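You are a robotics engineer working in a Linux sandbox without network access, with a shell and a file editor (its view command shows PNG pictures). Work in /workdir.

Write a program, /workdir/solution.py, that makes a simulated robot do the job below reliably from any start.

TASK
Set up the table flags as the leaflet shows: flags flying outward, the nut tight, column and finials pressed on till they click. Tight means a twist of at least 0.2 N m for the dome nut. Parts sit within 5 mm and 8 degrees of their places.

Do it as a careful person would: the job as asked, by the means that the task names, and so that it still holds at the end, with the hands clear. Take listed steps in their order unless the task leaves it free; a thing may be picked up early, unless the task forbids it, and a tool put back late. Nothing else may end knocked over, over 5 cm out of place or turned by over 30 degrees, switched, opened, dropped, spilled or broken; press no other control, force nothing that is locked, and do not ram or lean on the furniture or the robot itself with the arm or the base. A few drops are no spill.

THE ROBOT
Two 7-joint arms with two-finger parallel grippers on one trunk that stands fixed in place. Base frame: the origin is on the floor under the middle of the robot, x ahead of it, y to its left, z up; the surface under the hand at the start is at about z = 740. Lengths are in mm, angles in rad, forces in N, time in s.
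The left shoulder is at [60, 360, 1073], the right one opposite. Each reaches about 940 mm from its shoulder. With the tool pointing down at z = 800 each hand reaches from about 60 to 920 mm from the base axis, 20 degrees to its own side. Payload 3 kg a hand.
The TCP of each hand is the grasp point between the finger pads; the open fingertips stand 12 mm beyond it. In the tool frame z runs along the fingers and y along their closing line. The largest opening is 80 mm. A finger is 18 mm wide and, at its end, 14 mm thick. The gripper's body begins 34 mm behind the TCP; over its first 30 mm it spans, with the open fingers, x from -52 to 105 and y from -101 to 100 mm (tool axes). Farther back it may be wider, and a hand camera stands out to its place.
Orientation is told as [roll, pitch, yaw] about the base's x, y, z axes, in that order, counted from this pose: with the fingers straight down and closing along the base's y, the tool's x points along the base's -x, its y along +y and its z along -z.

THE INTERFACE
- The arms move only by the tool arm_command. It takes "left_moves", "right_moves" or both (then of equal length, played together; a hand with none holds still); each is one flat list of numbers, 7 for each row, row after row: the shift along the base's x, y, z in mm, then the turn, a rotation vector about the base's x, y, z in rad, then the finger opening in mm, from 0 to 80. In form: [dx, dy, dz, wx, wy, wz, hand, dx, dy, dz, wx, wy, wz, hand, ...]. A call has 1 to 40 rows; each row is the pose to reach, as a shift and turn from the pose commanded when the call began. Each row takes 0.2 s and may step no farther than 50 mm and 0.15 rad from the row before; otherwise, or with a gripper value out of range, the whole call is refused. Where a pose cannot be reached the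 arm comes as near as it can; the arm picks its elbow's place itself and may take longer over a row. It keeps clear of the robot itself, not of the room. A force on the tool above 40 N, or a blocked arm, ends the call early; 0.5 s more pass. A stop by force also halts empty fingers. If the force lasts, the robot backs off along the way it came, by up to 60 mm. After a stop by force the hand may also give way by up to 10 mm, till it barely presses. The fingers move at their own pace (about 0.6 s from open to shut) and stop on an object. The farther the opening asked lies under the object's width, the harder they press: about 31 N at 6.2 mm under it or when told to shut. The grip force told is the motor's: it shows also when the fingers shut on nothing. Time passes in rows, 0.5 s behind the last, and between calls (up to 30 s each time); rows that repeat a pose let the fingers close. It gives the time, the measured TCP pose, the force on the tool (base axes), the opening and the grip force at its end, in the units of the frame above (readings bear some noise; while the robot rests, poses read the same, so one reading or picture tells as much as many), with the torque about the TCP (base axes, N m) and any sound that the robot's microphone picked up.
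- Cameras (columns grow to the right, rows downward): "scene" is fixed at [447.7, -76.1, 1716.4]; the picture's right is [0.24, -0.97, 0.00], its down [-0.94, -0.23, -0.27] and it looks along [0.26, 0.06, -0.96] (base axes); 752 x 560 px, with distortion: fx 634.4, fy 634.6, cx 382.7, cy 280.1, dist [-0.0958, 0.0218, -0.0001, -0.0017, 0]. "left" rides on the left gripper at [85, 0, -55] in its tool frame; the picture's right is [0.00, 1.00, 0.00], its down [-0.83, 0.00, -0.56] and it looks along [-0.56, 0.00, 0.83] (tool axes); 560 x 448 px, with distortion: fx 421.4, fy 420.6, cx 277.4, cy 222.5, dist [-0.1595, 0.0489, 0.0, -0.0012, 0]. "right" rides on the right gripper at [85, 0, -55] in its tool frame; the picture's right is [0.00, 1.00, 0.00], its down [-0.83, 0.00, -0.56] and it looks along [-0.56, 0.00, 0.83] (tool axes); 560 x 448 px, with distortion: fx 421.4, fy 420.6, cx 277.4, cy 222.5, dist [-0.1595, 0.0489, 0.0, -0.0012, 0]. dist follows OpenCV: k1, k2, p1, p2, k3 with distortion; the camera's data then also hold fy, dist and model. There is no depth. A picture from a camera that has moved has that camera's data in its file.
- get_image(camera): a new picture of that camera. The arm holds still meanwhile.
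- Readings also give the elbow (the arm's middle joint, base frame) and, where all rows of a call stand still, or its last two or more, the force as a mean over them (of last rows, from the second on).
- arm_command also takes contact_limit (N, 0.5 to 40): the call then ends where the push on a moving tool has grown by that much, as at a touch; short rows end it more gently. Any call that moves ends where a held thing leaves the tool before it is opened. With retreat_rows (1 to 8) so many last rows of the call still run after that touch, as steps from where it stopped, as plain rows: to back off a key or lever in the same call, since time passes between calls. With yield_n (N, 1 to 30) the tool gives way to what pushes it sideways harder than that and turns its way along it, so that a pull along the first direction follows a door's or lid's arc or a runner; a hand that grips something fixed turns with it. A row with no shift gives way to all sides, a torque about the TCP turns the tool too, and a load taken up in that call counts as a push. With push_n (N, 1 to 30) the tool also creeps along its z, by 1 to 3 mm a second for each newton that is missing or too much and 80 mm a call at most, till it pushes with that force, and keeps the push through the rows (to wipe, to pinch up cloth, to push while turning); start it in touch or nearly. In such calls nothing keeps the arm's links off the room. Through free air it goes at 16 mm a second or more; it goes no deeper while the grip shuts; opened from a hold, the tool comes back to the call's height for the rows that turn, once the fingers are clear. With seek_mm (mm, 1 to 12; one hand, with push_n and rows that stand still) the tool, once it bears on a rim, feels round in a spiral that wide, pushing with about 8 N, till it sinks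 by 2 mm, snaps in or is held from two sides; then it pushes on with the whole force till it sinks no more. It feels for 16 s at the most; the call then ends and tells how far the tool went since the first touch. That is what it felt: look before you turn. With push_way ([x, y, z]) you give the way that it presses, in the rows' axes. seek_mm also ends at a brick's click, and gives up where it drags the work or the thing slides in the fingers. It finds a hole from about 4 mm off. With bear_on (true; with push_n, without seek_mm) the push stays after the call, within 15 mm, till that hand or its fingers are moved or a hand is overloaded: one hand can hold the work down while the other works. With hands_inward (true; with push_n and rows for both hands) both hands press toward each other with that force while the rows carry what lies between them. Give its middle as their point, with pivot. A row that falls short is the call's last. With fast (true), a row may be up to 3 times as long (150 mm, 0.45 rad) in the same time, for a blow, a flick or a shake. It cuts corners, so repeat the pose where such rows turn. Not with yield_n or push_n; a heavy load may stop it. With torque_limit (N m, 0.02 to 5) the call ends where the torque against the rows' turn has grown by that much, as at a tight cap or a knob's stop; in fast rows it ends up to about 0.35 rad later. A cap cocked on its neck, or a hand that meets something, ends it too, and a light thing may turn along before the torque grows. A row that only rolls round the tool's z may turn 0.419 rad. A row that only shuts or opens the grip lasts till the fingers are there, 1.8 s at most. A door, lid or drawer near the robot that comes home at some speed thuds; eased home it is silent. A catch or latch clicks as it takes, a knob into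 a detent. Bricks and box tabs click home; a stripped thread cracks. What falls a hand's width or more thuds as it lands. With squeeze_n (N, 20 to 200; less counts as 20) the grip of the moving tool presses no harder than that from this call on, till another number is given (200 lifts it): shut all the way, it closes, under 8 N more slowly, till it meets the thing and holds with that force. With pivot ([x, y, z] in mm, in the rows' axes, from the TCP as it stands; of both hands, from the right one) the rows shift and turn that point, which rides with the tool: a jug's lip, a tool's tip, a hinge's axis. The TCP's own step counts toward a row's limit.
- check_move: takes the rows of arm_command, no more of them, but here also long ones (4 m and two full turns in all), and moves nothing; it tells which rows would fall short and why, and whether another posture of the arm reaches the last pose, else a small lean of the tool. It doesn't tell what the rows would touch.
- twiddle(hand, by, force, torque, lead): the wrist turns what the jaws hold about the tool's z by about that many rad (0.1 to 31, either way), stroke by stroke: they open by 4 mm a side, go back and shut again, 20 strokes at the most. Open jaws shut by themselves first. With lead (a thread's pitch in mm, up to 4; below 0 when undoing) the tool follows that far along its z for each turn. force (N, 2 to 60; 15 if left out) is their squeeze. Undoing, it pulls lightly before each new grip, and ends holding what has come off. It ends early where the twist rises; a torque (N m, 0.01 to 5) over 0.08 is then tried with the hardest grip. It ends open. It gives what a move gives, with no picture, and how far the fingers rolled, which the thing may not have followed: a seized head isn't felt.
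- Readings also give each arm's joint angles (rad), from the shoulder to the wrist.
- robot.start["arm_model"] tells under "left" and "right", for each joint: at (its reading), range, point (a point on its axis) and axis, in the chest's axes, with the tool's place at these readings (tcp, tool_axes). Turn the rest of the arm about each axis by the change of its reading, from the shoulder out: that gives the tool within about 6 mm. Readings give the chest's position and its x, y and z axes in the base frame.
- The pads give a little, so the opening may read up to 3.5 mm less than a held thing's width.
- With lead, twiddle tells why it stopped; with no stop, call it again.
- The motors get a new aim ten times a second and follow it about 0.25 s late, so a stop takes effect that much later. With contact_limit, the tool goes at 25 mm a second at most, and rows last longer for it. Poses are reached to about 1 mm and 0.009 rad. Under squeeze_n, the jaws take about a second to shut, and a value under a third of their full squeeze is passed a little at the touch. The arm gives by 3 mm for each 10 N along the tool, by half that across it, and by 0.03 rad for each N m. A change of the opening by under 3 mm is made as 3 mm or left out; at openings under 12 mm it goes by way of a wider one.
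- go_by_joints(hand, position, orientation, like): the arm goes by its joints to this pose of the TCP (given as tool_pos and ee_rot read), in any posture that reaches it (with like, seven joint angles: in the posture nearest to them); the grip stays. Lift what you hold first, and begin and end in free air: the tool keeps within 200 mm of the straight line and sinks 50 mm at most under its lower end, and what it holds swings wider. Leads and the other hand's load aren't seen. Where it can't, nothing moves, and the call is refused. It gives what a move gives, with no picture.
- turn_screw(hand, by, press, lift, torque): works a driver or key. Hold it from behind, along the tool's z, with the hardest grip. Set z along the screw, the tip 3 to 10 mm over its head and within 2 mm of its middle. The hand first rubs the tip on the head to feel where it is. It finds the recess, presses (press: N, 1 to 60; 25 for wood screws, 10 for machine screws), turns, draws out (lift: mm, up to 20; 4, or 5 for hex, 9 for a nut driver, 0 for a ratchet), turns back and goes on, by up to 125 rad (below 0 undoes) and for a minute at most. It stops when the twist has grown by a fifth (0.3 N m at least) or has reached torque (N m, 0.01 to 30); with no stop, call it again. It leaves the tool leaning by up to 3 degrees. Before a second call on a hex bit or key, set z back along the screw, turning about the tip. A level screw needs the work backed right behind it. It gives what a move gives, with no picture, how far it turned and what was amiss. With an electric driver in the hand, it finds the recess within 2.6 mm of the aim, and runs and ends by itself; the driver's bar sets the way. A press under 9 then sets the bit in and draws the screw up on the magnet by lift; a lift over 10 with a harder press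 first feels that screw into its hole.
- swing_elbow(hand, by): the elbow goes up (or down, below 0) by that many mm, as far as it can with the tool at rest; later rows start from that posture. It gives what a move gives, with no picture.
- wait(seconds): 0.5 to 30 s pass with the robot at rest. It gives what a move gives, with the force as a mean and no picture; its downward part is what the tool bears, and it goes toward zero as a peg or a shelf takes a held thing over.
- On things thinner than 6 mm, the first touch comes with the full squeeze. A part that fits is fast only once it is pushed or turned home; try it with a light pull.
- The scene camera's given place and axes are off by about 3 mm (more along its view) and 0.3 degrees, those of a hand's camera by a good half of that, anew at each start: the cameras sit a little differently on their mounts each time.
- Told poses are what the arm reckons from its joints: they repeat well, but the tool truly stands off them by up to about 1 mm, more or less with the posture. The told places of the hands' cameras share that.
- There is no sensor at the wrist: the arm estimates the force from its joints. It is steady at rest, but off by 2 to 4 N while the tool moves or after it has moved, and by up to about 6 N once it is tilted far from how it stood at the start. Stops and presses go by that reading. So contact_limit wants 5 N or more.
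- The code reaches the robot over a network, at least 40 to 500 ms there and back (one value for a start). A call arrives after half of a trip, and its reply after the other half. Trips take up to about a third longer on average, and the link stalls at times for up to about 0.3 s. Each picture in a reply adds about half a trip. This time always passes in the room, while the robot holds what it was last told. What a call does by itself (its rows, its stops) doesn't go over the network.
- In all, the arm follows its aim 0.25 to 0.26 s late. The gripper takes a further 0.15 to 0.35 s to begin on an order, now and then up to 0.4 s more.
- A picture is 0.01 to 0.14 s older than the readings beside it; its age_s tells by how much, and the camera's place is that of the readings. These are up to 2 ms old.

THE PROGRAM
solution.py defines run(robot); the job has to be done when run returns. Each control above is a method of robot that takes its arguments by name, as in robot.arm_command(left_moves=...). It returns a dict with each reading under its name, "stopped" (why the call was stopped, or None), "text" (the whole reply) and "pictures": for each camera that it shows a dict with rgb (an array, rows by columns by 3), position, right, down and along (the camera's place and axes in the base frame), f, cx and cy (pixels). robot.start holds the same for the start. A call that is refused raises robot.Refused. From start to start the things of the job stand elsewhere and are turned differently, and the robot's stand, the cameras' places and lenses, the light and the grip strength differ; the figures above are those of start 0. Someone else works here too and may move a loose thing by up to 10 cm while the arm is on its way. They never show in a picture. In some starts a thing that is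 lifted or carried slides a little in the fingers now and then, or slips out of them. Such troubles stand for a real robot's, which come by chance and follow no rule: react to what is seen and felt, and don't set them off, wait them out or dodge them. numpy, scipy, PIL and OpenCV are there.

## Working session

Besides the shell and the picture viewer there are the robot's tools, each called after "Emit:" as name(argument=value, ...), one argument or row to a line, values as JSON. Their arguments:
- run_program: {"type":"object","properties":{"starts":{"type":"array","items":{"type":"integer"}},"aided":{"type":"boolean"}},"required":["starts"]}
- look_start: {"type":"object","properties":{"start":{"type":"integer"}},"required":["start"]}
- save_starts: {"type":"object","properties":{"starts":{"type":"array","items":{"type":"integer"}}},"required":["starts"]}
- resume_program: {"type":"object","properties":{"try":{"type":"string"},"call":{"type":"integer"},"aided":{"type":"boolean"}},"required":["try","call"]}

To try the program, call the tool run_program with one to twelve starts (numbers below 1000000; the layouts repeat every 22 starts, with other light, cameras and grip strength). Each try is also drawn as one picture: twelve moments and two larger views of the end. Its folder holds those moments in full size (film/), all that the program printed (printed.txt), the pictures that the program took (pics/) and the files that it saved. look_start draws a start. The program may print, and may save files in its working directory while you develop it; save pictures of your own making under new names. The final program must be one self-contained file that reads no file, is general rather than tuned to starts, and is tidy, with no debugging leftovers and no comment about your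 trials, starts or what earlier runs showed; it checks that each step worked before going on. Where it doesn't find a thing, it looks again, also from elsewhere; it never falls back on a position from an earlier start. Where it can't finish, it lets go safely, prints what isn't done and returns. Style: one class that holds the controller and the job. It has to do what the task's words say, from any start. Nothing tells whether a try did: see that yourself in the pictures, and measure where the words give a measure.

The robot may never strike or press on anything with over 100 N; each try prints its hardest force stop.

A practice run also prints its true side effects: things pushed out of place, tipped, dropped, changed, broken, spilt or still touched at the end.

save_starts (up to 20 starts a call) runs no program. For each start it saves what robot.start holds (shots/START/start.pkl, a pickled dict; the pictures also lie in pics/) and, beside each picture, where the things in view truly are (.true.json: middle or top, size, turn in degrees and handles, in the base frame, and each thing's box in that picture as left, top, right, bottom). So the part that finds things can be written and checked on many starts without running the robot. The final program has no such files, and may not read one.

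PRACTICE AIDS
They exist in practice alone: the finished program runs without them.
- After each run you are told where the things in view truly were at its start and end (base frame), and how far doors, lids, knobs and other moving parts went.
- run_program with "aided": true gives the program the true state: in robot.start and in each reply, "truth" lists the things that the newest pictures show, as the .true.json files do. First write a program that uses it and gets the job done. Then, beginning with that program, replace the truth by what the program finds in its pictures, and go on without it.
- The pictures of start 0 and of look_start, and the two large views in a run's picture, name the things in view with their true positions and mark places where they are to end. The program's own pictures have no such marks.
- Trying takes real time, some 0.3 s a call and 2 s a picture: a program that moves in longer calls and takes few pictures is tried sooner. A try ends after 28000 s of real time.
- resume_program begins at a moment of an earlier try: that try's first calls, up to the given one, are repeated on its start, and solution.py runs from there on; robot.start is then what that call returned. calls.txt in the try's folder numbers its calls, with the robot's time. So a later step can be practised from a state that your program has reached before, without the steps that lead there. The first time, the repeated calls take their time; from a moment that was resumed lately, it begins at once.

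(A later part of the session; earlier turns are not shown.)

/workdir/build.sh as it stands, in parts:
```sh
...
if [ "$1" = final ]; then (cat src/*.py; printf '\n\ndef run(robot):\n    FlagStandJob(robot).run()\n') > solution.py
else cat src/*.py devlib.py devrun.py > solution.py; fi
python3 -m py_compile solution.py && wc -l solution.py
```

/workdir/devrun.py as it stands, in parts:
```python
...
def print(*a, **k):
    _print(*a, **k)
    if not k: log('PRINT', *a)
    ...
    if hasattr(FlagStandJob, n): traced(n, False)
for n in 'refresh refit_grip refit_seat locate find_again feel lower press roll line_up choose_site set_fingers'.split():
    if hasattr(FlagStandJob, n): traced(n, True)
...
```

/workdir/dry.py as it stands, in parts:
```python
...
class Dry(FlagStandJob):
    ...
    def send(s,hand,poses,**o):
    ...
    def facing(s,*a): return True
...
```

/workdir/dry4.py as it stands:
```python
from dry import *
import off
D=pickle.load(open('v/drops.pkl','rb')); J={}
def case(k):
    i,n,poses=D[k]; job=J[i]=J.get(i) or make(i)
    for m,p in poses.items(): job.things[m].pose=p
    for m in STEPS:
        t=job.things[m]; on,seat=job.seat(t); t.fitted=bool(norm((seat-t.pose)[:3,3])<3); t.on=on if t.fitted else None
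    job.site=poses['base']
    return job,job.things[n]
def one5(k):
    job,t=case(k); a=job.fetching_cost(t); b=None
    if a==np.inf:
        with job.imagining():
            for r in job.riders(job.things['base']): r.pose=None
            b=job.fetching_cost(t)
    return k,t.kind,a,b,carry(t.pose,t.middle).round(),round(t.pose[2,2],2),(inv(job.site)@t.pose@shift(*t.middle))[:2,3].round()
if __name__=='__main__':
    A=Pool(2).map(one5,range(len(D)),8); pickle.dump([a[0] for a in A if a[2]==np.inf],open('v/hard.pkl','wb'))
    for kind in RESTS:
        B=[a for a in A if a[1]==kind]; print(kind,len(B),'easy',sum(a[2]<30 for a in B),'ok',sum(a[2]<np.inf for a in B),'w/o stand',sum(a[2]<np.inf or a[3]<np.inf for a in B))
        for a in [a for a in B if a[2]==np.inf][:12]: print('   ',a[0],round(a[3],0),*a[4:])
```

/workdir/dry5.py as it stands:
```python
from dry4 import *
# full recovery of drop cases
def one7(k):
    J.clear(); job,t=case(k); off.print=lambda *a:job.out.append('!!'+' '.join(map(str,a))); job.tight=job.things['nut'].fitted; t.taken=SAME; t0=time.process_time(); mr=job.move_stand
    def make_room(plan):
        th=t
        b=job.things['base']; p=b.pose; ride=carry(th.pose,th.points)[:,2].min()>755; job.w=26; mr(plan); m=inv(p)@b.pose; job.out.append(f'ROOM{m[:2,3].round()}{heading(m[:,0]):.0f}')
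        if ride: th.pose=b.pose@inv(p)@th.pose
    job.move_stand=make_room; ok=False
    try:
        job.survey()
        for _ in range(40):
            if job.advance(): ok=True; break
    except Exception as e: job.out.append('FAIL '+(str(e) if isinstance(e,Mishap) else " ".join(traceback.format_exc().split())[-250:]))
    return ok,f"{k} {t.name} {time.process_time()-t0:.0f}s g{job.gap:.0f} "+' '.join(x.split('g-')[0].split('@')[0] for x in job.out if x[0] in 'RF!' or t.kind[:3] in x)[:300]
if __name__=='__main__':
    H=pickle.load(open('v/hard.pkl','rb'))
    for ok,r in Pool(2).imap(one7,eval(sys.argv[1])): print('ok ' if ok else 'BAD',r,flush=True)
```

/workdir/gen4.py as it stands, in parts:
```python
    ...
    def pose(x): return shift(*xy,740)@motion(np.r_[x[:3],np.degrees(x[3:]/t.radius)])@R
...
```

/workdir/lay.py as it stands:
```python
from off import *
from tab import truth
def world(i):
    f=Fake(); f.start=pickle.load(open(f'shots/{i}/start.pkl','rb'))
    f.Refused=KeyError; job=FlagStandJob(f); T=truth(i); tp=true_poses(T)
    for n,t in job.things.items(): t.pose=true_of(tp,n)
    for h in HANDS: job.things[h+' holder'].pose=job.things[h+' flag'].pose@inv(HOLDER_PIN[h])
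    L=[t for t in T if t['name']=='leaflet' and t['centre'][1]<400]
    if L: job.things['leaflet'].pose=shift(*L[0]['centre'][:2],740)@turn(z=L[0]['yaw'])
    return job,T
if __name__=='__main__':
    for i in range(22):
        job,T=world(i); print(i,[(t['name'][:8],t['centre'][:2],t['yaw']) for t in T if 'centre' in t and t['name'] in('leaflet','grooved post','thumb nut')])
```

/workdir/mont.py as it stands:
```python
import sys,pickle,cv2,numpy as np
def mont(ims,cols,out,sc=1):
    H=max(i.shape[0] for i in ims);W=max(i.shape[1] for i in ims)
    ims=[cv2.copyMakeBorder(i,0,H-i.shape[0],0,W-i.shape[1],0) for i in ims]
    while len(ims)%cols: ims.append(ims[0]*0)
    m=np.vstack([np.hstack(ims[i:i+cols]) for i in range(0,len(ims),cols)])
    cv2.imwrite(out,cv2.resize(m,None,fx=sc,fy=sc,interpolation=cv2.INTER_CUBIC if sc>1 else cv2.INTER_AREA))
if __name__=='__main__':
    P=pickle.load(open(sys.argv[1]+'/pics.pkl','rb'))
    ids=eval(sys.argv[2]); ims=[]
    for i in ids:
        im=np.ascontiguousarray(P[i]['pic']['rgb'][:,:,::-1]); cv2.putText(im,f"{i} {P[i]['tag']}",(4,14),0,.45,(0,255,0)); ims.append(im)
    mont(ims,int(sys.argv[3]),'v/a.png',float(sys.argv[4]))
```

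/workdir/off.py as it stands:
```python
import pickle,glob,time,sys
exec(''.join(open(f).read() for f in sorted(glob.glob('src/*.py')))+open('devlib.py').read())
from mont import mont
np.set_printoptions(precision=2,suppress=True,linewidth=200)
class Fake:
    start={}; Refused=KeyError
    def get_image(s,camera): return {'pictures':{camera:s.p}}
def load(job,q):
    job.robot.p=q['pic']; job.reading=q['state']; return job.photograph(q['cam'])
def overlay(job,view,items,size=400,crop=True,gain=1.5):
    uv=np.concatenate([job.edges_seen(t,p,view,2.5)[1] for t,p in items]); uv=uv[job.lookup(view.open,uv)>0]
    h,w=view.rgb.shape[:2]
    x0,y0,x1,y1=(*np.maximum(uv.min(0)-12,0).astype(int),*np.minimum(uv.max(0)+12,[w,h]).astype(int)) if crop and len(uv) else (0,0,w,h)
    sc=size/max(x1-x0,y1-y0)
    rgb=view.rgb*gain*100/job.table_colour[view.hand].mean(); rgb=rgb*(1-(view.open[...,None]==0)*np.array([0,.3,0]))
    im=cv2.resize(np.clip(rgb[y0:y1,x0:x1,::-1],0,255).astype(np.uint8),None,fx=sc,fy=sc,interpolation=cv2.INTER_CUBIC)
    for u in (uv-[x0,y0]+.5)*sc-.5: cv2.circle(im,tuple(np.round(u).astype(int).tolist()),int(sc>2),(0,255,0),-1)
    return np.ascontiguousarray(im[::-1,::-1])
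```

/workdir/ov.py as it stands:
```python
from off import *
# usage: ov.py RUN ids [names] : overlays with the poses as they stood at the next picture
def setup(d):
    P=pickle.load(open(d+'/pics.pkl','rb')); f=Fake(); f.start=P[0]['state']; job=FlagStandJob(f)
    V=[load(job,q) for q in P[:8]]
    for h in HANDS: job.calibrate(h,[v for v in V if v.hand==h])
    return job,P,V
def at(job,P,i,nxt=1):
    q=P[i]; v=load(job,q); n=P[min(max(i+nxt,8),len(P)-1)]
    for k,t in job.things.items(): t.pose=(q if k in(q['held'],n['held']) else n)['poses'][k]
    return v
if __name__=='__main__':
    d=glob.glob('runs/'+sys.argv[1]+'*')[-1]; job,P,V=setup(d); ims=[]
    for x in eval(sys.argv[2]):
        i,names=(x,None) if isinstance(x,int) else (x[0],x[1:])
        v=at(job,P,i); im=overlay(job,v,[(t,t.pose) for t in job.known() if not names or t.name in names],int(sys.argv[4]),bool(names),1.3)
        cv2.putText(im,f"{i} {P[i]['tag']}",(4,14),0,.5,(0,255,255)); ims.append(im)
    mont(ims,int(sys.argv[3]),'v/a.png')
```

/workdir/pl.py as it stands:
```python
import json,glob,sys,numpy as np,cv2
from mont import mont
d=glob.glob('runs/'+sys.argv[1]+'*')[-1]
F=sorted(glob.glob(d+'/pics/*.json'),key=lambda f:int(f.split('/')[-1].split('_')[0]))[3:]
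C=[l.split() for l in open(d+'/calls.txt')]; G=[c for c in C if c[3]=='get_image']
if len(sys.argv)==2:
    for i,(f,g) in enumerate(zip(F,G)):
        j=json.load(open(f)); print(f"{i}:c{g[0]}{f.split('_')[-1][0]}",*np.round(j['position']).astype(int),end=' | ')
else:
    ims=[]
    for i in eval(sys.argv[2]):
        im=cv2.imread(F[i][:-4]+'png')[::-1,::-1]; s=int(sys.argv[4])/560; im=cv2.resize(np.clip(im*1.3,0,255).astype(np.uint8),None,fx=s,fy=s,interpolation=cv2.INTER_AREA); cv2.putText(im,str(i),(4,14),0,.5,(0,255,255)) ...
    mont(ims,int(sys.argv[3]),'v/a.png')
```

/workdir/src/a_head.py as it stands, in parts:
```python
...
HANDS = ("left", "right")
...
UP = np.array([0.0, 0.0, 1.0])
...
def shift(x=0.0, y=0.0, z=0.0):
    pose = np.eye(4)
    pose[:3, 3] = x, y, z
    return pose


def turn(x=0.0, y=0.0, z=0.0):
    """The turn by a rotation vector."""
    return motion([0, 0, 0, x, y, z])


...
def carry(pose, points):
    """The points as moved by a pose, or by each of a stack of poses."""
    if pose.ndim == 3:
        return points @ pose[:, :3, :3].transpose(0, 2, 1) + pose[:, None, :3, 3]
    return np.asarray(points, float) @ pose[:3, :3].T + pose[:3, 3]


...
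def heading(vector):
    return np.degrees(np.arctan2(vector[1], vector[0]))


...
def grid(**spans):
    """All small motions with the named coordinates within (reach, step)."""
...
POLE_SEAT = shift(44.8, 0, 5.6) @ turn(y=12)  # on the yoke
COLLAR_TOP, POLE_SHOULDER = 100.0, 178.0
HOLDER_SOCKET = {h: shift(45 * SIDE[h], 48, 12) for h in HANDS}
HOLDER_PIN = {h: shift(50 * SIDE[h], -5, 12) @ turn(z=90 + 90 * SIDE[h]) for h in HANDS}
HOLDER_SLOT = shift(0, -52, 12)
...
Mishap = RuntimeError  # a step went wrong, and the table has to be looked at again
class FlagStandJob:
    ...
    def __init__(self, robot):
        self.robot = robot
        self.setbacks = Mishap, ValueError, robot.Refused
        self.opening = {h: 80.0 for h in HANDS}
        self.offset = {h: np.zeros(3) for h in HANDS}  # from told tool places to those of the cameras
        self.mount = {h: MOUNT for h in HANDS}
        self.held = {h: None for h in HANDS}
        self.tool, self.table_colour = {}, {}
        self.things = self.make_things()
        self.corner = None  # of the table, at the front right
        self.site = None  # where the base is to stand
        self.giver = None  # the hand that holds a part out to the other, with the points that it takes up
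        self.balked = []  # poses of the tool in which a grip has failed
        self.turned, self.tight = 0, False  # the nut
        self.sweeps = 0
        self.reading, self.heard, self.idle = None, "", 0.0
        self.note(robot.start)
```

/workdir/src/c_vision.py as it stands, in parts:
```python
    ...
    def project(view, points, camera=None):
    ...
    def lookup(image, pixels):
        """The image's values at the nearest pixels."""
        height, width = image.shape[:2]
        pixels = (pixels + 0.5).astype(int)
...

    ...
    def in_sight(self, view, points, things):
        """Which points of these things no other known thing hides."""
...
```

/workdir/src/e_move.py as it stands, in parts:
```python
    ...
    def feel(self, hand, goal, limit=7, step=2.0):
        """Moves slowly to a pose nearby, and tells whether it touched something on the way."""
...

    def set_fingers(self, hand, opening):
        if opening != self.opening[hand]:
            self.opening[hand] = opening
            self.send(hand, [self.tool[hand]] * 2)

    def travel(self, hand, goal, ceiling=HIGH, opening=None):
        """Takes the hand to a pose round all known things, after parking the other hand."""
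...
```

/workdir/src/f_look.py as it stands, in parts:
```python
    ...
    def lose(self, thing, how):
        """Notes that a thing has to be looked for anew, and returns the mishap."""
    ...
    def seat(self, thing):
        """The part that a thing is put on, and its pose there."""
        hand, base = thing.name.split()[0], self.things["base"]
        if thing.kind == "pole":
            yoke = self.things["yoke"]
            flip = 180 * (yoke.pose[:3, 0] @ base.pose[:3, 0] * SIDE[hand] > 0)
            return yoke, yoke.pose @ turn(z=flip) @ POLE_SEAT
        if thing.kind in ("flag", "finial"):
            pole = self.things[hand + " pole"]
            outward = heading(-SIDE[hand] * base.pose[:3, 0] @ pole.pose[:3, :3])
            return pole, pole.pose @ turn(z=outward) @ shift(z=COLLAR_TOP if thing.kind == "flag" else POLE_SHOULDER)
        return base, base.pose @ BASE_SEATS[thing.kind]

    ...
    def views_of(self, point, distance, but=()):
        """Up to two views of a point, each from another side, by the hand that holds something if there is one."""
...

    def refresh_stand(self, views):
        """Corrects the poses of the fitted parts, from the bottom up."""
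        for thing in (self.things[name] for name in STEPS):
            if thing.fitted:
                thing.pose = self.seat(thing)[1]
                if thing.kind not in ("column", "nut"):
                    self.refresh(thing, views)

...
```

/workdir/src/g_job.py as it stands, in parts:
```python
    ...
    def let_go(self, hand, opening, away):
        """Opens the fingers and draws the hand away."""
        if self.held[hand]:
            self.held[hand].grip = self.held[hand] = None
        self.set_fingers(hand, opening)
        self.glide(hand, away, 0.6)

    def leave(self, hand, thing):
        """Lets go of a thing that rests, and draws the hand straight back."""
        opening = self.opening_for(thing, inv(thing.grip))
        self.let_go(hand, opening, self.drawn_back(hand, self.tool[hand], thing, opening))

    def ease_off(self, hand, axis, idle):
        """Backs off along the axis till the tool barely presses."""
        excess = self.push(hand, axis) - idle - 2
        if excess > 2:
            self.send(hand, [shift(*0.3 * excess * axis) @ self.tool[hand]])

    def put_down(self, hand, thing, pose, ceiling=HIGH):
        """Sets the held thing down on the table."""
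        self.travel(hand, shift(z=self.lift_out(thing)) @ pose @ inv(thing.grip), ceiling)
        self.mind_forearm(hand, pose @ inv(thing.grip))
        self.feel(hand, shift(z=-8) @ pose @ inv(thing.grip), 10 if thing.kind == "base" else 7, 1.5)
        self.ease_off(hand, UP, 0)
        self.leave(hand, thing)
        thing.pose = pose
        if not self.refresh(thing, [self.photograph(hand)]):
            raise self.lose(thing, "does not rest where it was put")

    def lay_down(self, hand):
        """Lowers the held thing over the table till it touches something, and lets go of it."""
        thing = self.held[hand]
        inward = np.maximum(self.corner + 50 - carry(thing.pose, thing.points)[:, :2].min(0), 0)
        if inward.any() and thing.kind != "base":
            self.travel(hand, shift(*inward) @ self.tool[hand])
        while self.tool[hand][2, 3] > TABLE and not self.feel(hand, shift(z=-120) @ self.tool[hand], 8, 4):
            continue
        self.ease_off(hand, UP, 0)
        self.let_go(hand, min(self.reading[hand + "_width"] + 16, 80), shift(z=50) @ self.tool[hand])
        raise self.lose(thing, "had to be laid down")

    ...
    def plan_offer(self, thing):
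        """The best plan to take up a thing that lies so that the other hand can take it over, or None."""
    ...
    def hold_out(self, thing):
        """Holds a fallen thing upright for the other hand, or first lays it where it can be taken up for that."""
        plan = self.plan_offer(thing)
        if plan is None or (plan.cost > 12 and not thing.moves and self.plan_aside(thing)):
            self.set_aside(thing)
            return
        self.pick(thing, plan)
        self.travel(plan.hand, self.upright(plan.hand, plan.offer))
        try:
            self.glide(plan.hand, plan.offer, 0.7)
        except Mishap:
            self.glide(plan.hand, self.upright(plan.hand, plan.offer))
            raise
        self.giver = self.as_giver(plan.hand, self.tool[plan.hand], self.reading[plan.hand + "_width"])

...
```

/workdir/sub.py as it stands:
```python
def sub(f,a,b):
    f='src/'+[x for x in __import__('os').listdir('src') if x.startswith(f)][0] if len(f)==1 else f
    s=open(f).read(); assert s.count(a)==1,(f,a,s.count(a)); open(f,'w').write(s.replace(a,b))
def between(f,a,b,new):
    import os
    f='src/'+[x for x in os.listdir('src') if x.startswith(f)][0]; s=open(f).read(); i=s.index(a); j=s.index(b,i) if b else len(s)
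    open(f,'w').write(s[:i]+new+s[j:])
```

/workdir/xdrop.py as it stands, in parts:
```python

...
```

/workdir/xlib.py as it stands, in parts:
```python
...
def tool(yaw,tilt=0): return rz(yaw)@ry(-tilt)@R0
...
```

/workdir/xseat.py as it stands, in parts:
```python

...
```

View /workdir/v/a.png

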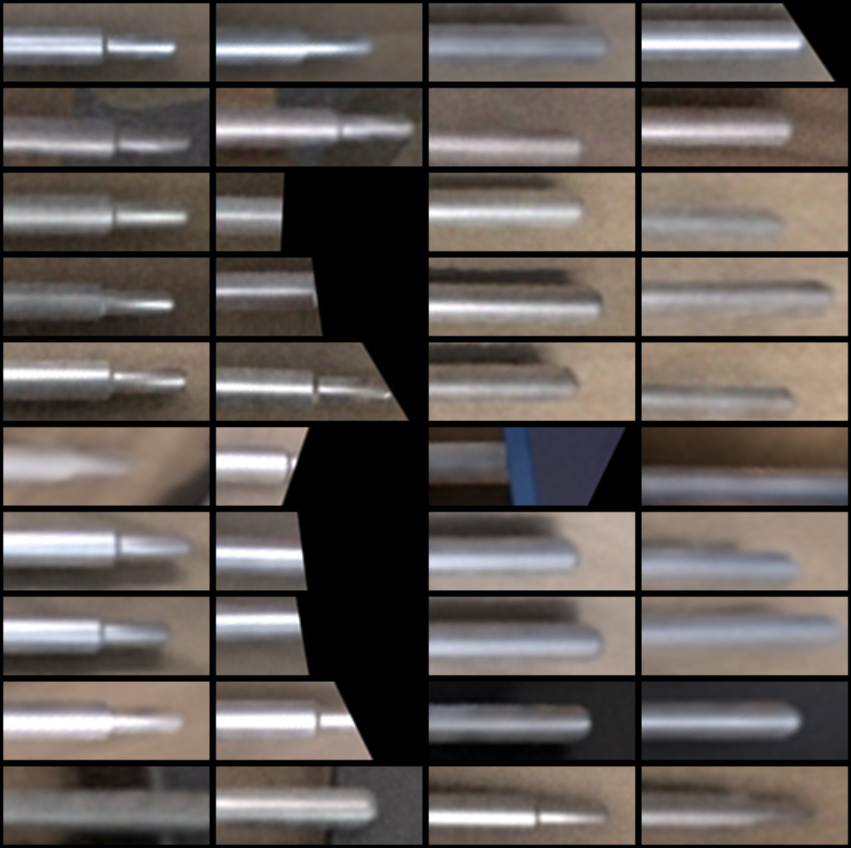

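```bash
cd /workdir && sed -n '77,112p' runs/042_start113/log.txt | cut -c1-220; sed -n '75,100p' runs/042_start113/calls.txt | cut -c1-150; python3 pl.py 042_start113 "[15,16,17,18,19,20]" 3 460
```

```text
   ! 77 ['stopped in row 6 (left hand): the force on the tool passed its limit at 40 N (the readings are from after the stop); the commanded pose is now the measured one']
PRINT the left arm was stopped on its way
[77 p17 t184] look_at_stand()
[77 p17 t184] views_of([730.5 102.9 754.4], 216.00, [base])
    [81 p19 t192] locate(base, [rec,rec]) -> True 3.4s base s=0.63 err [-0.8 -0.5 -0. ] -0.4
[81 p19 t192] set_aside(column)
[81 p19 t192] pick(column, plan(left,0.1,tilt 0))
[81 p19 t192] put_down(left, column, [630. 285. 740.]/0)
PRINT the left arm fell short
[82 p19 t200] look_at_stand()
[82 p19 t200] views_of([731.2 110.5 754.4], 216.00, [base])
PRINT the left arm fell short
[83 p19 t204] set_aside(column)
[83 p19 t204] pick(column, plan(left,0.1,tilt 0))
[83 p19 t204] put_down(left, column, [630. 285. 740.]/0)
PRINT the left arm fell short
[85 p19 t208] set_aside(column)
[85 p19 t208] pick(column, plan(left,0.1,tilt 0))
[85 p19 t208] put_down(left, column, [630. 315. 740.]/0)
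   ! 86 ['stopped in row 3 (left hand): the force on the tool passed its limit at 40 N (the readings are from after the stop); the commanded pose is now the measured one']
PRINT the left arm was stopped on its way
[86 p19 t210] lay_down(left)
   ! 87 ["stopped in row 2 (left hand): the force on the tool changed by as much as was asked; the commanded pose now lies on the row's line, as far along as the tool got"]
    [86 p19 t210] feel(left, [637.6 288.2 690.5]/-180, 8, 4) -> True  [-0.5, -0.8, 4.8] -0.1 3.9 42.8 [637.7 288.8 812.5]
[88 p19 t212] let_go(left, 19.90, [636.9 289.5 862.6]/-180)
    [88 p19 t212] set_fingers(left, 19.90) -> None  [-0.1, -1.0, 3.0] -0.11 19.9 0.0 [635.9 289.4 811.5]
PRINT the column had to be laid down
[90 p19 t215] survey()
[90 p19 t215] sweep()
    [91 p19 t217] set_fingers(left, 80) -> None  [-0.5, -1.0, 0.8] -0.15 79.6 0.2 [ 549.6  239.8 1090. ]
    [94 p20 t221] set_fingers(left, 80) -> None  [-0.5, 0.2, 0.7] -0.11 79.6 0.2 [ 550.     9.9 1090.6]
    [97 p21 t232] set_fingers(left, 80) -> None  [-2.8, 0.9, -3.3] -0.11 79.6 0.0 [ 750.1   11.4 1088.9]
    [99 p22 t235] set_fingers(left, 80) -> None  [-1.3, 0.7, -2.2] -0.16 79.6 0.0 [ 749.9  209.5 1090.1]
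    [108 p23 t253] set_fingers(right, 80) -> None  [-1.1, -0.1, -0.2] 0.08 80.0 0.1 [ 549.9 -239.8 1089.8]
    [110 p24 t256] set_fingers(right, 80) -> None  [-0.9, 1.0, -0.3] 0.13 80.0 0.1 [ 549.6  -10.4 1090.1]
    [113 p25 t267] set_fingers(right, 80) -> None  [1.6, -0.6, 0.1] 0.02 80.0 0.0 [ 750.3   -9.6 1089.4]
75 181.4 s arm_command
76 181.4 s get_image
77 183.8 s arm_command
78 185.9 s arm_command
79 186.0 s get_image
80 192.2 s arm_command
81 192.3 s get_image
82 200.4 s arm_command
83 203.7 s arm_command
84 205.4 s arm_command
85 208.4 s arm_command
86 209.7 s arm_command
87 210.7 s arm_command
88 211.5 s arm_command
89 212.8 s arm_command
90 214.8 s arm_command
91 217.3 s arm_command
92 218.7 s arm_command
93 218.8 s get_image
94 221.4 s arm_command
95 221.5 s get_image
96 227.1 s arm_command
97 232.4 s arm_command
98 232.5 s get_image
99 235.0 s arm_command
100 235.0 s get_image
```

View /workdir/v/a.png

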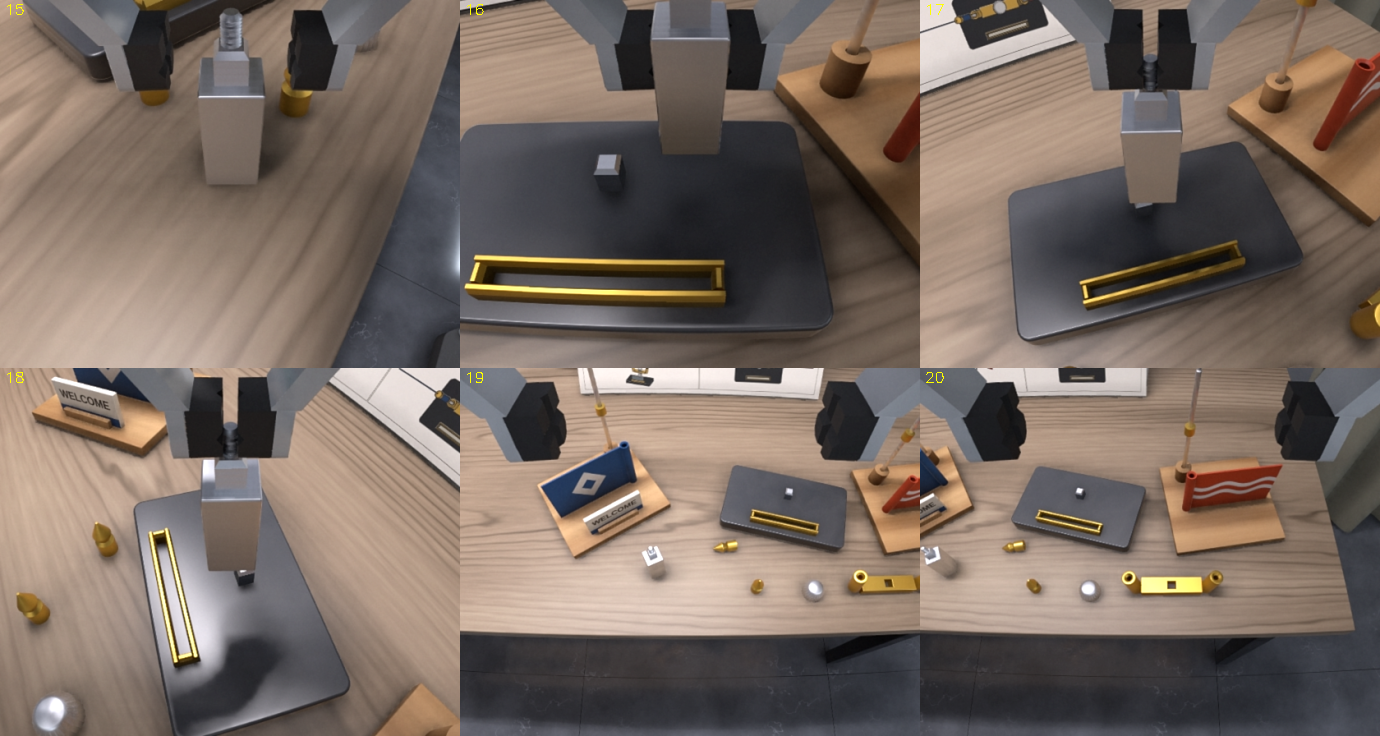

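```bash
cd /workdir && ls runs/042_start113 && cat > solution.py <<'E'
def run(robot):
    print([l for l in robot.start['text'].split('\n') if not l.startswith(('right','chest'))])
E
python3 - <<'E'
import pickle
P=pickle.load(open('/workdir/runs/042_start113/pics.pkl','rb'))
for i in (16,17,18):
    s=P[i]['state']; print(i,s['left_tool_pos'],s['left_ee_rot'],s['left_joint angles'],s['left_width'])
E
grep -c "fell short" runs/*/log.txt runs/035*/printed.txt | grep -v ":0"
```

```text
calls.txt
film
film.png
log.txt
pics
pics.pkl
printed.txt
solution.py
16 [733.1, 66.6, 824.4] [0.0, -0.003, -0.263] [0.194, 0.908, 0.291, 1.368, -0.293, 0.904, 0.297] 19.5
17 [719.0, 113.9, 891.0] [0.009, 0.003, -0.522] [0.072, 0.709, 0.356, 1.548, -0.297, 0.939, 0.003] 4.3
18 [722.9, 90.2, 892.7] [-0.002, -0.002, 1.042] [0.332, 0.71, 0.07, 1.492, -0.058, 0.939, 1.459] 4.3
runs/027_start110/log.txt:1
runs/028_start126/log.txt:2
runs/038_start203/log.txt:1
runs/042_start113/log.txt:3
```

Emit:
resume_program(
  try="042_start113",
  call=82,
  aided=true,
)

```text
start 113: the program ran to its end; ended at 200 s after 0 calls; force stops 1, the hardest at 40 N; side effects: flag column is still touched; picture: runs/043_start113/film.png
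truly, at the start (base frame, mm): flag stand base middle [818.0, 111.0, 756.0], turned -21.0 degrees; two socket yoke middle [913.0, 304.0, 760.0], turned -103.0 degrees; flag pole middle [822.0, 359.0, 847.0], turned -58.0 degrees; blue flag middle [748.0, 373.0, 789.0], turned 123.0 degrees; flag pole middle [782.0, -36.0, 847.0], turned -81.0 degrees; red flag middle [736.0, -92.0, 789.0], turned -81.0 degrees; welcome sign middle [711.0, 344.0, 770.0], turned -57.0 degrees; square column middle [621.0, 205.0, 773.0], turned -58.0 degrees; dome nut middle [610.0, 88.0, 750.0], turned 108.0 degrees; spear finial middle [675.0, 188.0, 755.0], turned -56.0 degrees; spear finial middle [614.0, 160.0, 755.0], turned -168.0 degrees; flag holder middle [740.0, -86.0, 763.0], turned -81.0 degrees; flag holder middle [755.0, 372.0, 763.0], turned -57.0 degrees
truly, at the end (base frame, mm): flag stand base middle [732.0, 111.0, 756.0], turned -104.0 degrees; two socket yoke middle [616.0, -14.0, 760.0], turned -90.0 degrees; flag pole middle [822.0, 359.0, 847.0], turned -58.0 degrees; blue flag middle [748.0, 373.0, 789.0], turned 123.0 degrees; flag pole middle [782.0, -36.0, 847.0], turned -81.0 degrees; red flag middle [736.0, -92.0, 789.0], turned -81.0 degrees; welcome sign middle [711.0, 344.0, 770.0], turned -57.0 degrees; square column middle [640.0, 273.0, 773.0], turned 15.0 degrees; dome nut middle [610.0, 88.0, 750.0], turned 108.0 degrees; spear finial middle [671.0, 198.0, 747.0], turned 9.0 degrees; spear finial middle [614.0, 160.0, 755.0], turned -168.0 degrees; flag holder middle [755.0, 372.0, 763.0], turned -57.0 degrees; flag holder middle [740.0, -86.0, 763.0], turned -81.0 degrees; thumb nut middle [705.0, 680.0, 748.0], turned 180.0 degrees; leaflet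 middle [1065.0, 225.0, 873.0], turned -92.0 degrees; grooved post middle [825.0, 681.0, 834.0], turned -90.0 degrees
['time: 200.4', 'left_tool_pos: [635.0, 286.9, 805.8]', 'left_ee_rot: [-0.014, -0.024, 0.012]', 'left_force: [1.8, 4.6, 29.6]', 'left_moment: [-0.41, -0.4, 0.01]', 'left_width: 7.8', 'left_gripper_force: 42.9', 'left_joint angles: [-0.127, 0.536, 0.237, 2.11, -0.232, 0.494, 0.295]', 'left_elbow: [291.0, 370.0, 1303.9]', "left joints allow a turn about the tool's z of: [4.538, -2.618]", 'stops so far: 1, the hardest at 40 N']
```

```bash
cd /workdir && python3 - <<'E'
from sub import *
sub('e','''        thing = self.held[hand]
        if thing and (self.reading[hand + "_width"] < 2.5 or "left the tool" in str(self.reading["stopped"])):
            raise self.lose(thing, "slipped out of the fingers")
        return bool(self.reading["stopped"])
''','''        if self.held[hand]:
            self.check_hold(hand, self.held[hand])
        return bool(self.reading["stopped"])

    def check_hold(self, hand, thing):
        """Makes sure that the held thing has neither left the fingers nor slid through them to its thin end."""
        width = self.reading[hand + "_width"]
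        if width < 2.5 or "left the tool" in str(self.reading["stopped"]):
            raise self.lose(thing, "slipped out of the fingers")
        if width < 0.7 * self.gripped[hand] and thing.kind != "base":
            slid = np.clip(6 - carry(thing.grip, thing.points)[:, 2].min(), 0, 35)
            thing.grip = thing.taken = shift(z=slid) @ thing.grip
            self.gripped[hand], thing.tries = width, max(thing.tries, 2)
            self.feel(hand, self.tool[hand] @ shift(z=-slid), 15, 4)
            raise Mishap(f"the {thing.name} hangs by its end")
''')
sub('e','''            self.send(hand, [self.tool[hand]] * 2)
''','''            self.send(hand, [self.tool[hand]] * 2)
            self.gripped[hand] = self.reading[hand + "_width"]
''')
sub('a','''        self.opening = {h: 80.0 for h in HANDS}
''','''        self.opening = {h: 80.0 for h in HANDS}  # as asked for
        self.gripped = {h: 80.0 for h in HANDS}  # as the fingers came to rest
''')
sub('g','self.feel(hand, shift(z=-8) @ pose @ inv(thing.grip), 10 if thing.kind == "base" else 7, 1.5)','self.feel(hand, shift(z=-25) @ pose @ inv(thing.grip), 10 if thing.kind == "base" else 7, 1.5)')
sub('f','''    def refresh_stand(self, views):''','''    def narrowing(self, pole, pose, views):
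        """How much the upper end of a pole at this pose looks unlike the shaft next to it, as only its tip does."""
        changes = [0.85]  # halfway between those of tip and foot
        for view in views:
            patch = carry(turn(z=heading(carry(inv(pose), view.pose[:3, 3]))), grid(y=(2.8, 0.4), z=(3, 1))[:, :3])
            points = carry(pose @ shift(z=POLE_SHOULDER), np.r_[patch + 5 * UP, patch - 7 * UP])
            pixels = self.project(view, points)
            if self.lookup(view.open, pixels).all() and self.in_sight(view, points, [pole]).all():
                end, shaft = np.split(self.lookup(view.tones, pixels), 2)
                changes.append(norm(end - shaft, axis=1).mean())
        return np.mean(changes)

    def tell_ends(self, pole):
        """Looks closely at both ends of a fallen pole, and notes which of them is its tip."""
        poses = pole.pose, pole.pose @ END_FOR_END
        views = [view for pose in poses for view in self.views_of(carry(pose, POLE_SHOULDER * UP), 180, [pole])]
        pole.pose = max(poses, key=lambda pose: self.narrowing(pole, pose, views))

    def refresh_stand(self, views):''')
sub('a','''COLLAR_TOP, POLE_SHOULDER = 100.0, 178.0
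''','''COLLAR_TOP, POLE_SHOULDER = 100.0, 178.0
END_FOR_END = shift(z=188) @ turn(x=180)  # turns a pole round about its collar
''')
sub('g','''        plan = self.plan_offer(thing)
        if plan is None or (plan.cost > 12''','''        if thing.kind == "pole":
            self.tell_ends(thing)
        plan = self.plan_offer(thing)
        if plan is None or (plan.cost > 12''')
E
grep -n "def photograph" -A6 dry.py dry4.py | cut -c1-220; sed -n 1,36p dry.py | cut -c1-260
```

```text
dry.py:27:    def photograph(s,h): return None
dry.py-28-    def refresh(s,*a,**k): return True
dry.py-29-    def refit_grip(s,*a): return False
dry.py-30-    def survey(s): s.table_colour=dict(left=1,right=1); c=s.corner; s.corner=None; s.sweep(); s.corner=c
dry.py-31-    def screw_on(s,*a): s.tight=True
dry.py-32-    def locate(s,*a): return True
dry.py-33-    def pick(s,t,p):
from lay import *
import traceback
from multiprocessing import Pool
LEAF={1:(1009,-45,-84),2:(1085,-171,-79),4:(1050,98,-96),5:(1045,-53,-83),6:(998,48,-93)}
for d in glob.glob('runs/*/leaf.txt'): LEAF[int(d.split('start')[1].split('/')[0])%22]=eval(open(d).read())
CORNER=eval(open('corners.txt').read())
class Dry(FlagStandJob):
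    def track(s,hand,q,T,n=2):
        for _ in range(n):
            P,J=s.linkage(hand,q); q=q+np.linalg.pinv(J)@np.r_[(T-P)[:3,3],rotation_vector(T@inv(P))]
        R=np.array(s.robot.start['arm_model'][hand]['range']); s.lim|={int(i)+1 for i in np.flatnonzero((q<R[:,0])|(q>R[:,1]))}
        return q
    def by_joints(s,hand,position,orientation,like):
        s.na+=1; q0=np.array(s.reading[hand+'_joint angles']); q=s.track(hand,np.array(like),s.tool[hand],3); s.reading[hand+'_joint angles']=q.tolist()
        s.dev=max(s.dev,norm((s.linkage(hand,(q+q0)/2)[0]-s.tool[hand])[:3,3]))
    def note(s,r): pass
    def send(s,hand,poses,**o):
        q=np.array(s.reading[hand+'_joint angles']); pts=s.obstacles(s.held.values())
        for T in poses:
            q=s.track(hand,q,T)
            if s.held[hand]: s.inl=min(s.inl,s.inland(T[:3,3]))
            if s.held[hand] is s.things['base']: s.set_tool(hand,T); pts=s.obstacles()
            if not(s.giver and s.giver.hand==hand): s.gap=min(s.gap,s.arm_gap(hand,T,pts,np.degrees(q[6])))
        s.reading[hand+'_joint angles']=q.tolist()
        s.set_tool(hand,poses[-1]); s.reading=dict(s.reading); s.heard='snap'; s.reading[hand+'_width']=s.opening[hand] or s.w; s.reading['stopped']=None; return False
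    def facing(s,*a): return True
    def photograph(s,h): return None
    def refresh(s,*a,**k): return True
    def refit_grip(s,*a): return False
    def survey(s): s.table_colour=dict(left=1,right=1); c=s.corner; s.corner=None; s.sweep(); s.corner=c
    def screw_on(s,*a): s.tight=True
    def locate(s,*a): return True
    def pick(s,t,p):
        o=s.opening_for(t,p.grasp); s.w=min(o-10+5*(o==80),75); s.out.append(f"{t.name[0] if ' ' in t.name else ''}{t.kind[:3]}:{p.hand[0].upper()}{p.cost:.0f}/{np.degrees(np.arccos(np.clip(-p.grasp[2,2],-1,1))):.0f}"); s.out[-1]+=(f'g{s.clearance(p.hand,p.sou
    def put_down(s,h,t,p,*a): s.out[-1]+=f">{p[0,3]:.0f},{p[1,3]:.0f}"+(f",{heading(p[:,0]):.0f}" if t.kind=='base' else ''); super().put_down(h,t,p,*a)
def make(i):
```

```bash
cd /workdir && python3 - <<'E'
s=open('dry.py').read()
s=s.replace("    def facing(s,*a): return True\n","    def facing(s,*a): return True\n    def narrowing(s,*a): return 1\n    def feel(s,h,g,limit=7,step=2.0): return super().feel(h,shift(z=25*(step==1.5 and limit<11))@g,limit,step)\n")
open('dry.py','w').write(s)
s=open('devrun.py').read()
s=s.replace("choose_site set_fingers'","choose_site set_fingers narrowing'")
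open('devrun.py','w').write(s)
E
export OMP_NUM_THREADS=1 OPENBLAS_NUM_THREADS=1 MALLOC_TRIM_THRESHOLD_=1000000000 MALLOC_MMAP_THRESHOLD_=1000000000
./build.sh && python3 dry.py "[0,3]" | cut -c1-200; python3 - <<'E'
from ov import *
job,P,V=setup('runs/042_start210'); vs=[at(job,P,i,70-i) for i in (68,69)]; t=job.things['left pole']
print(job.narrowing(t,t.pose,vs),job.narrowing(t,t.pose@END_FOR_END,vs))
E
python3 dry5.py "[k for k in range(len(D)) if 'pole' in D[k][1]][:6]" | cut -c1-250
cat xseat.py >> solution.py && (echo "SEED=11; COUNT=1; KINDS=['pole']*5"; cat xdrop.py) >> solution.py && python3 -m py_compile solution.py
```

```text
2154 solution.py
0 12s gap7 in24 al15/1.8  bas:R2/0>710,-73,-90 sig:L18/10 OK
3 15s gap24 in60 al19/1.1  yok:L18/27>615,-30 bas:L7/10>730,104,-105 yok:L15/0 OK
0.85 1.1822179476420085
ok  6 left pole 9s g7 lpol:L16/90>585,-185 lpol:R1/90 lpol:L1/0g16.2 rpol:R4/10
ok  7 left pole 8s g7 lpol:L26/99>640,300 lpol:L11/90 lpol:R5/10g16.6 rpol:R4/10
ok  8 right pole 9s g7 rpol:R27/90>585,-185 rpol:R1/90 rpol:L11/30g18.7
ok  9 right pole 131s g15 ROOM[ -6. -58.]-30 rpol:R29/81>570,245 rpol:L1/90 rpol:R1/0g16.2
ok  26 left pole 7s g24 lpol:L9/90>585,-100 lpol:L4/90 lpol:R7/20g17.5 rpol:R2/0
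ok  27 left pole 7s g24 lpol:L13/90>570,-290 lpol:R1/90 lpol:L1/0g16.2 rpol:R2/0
```

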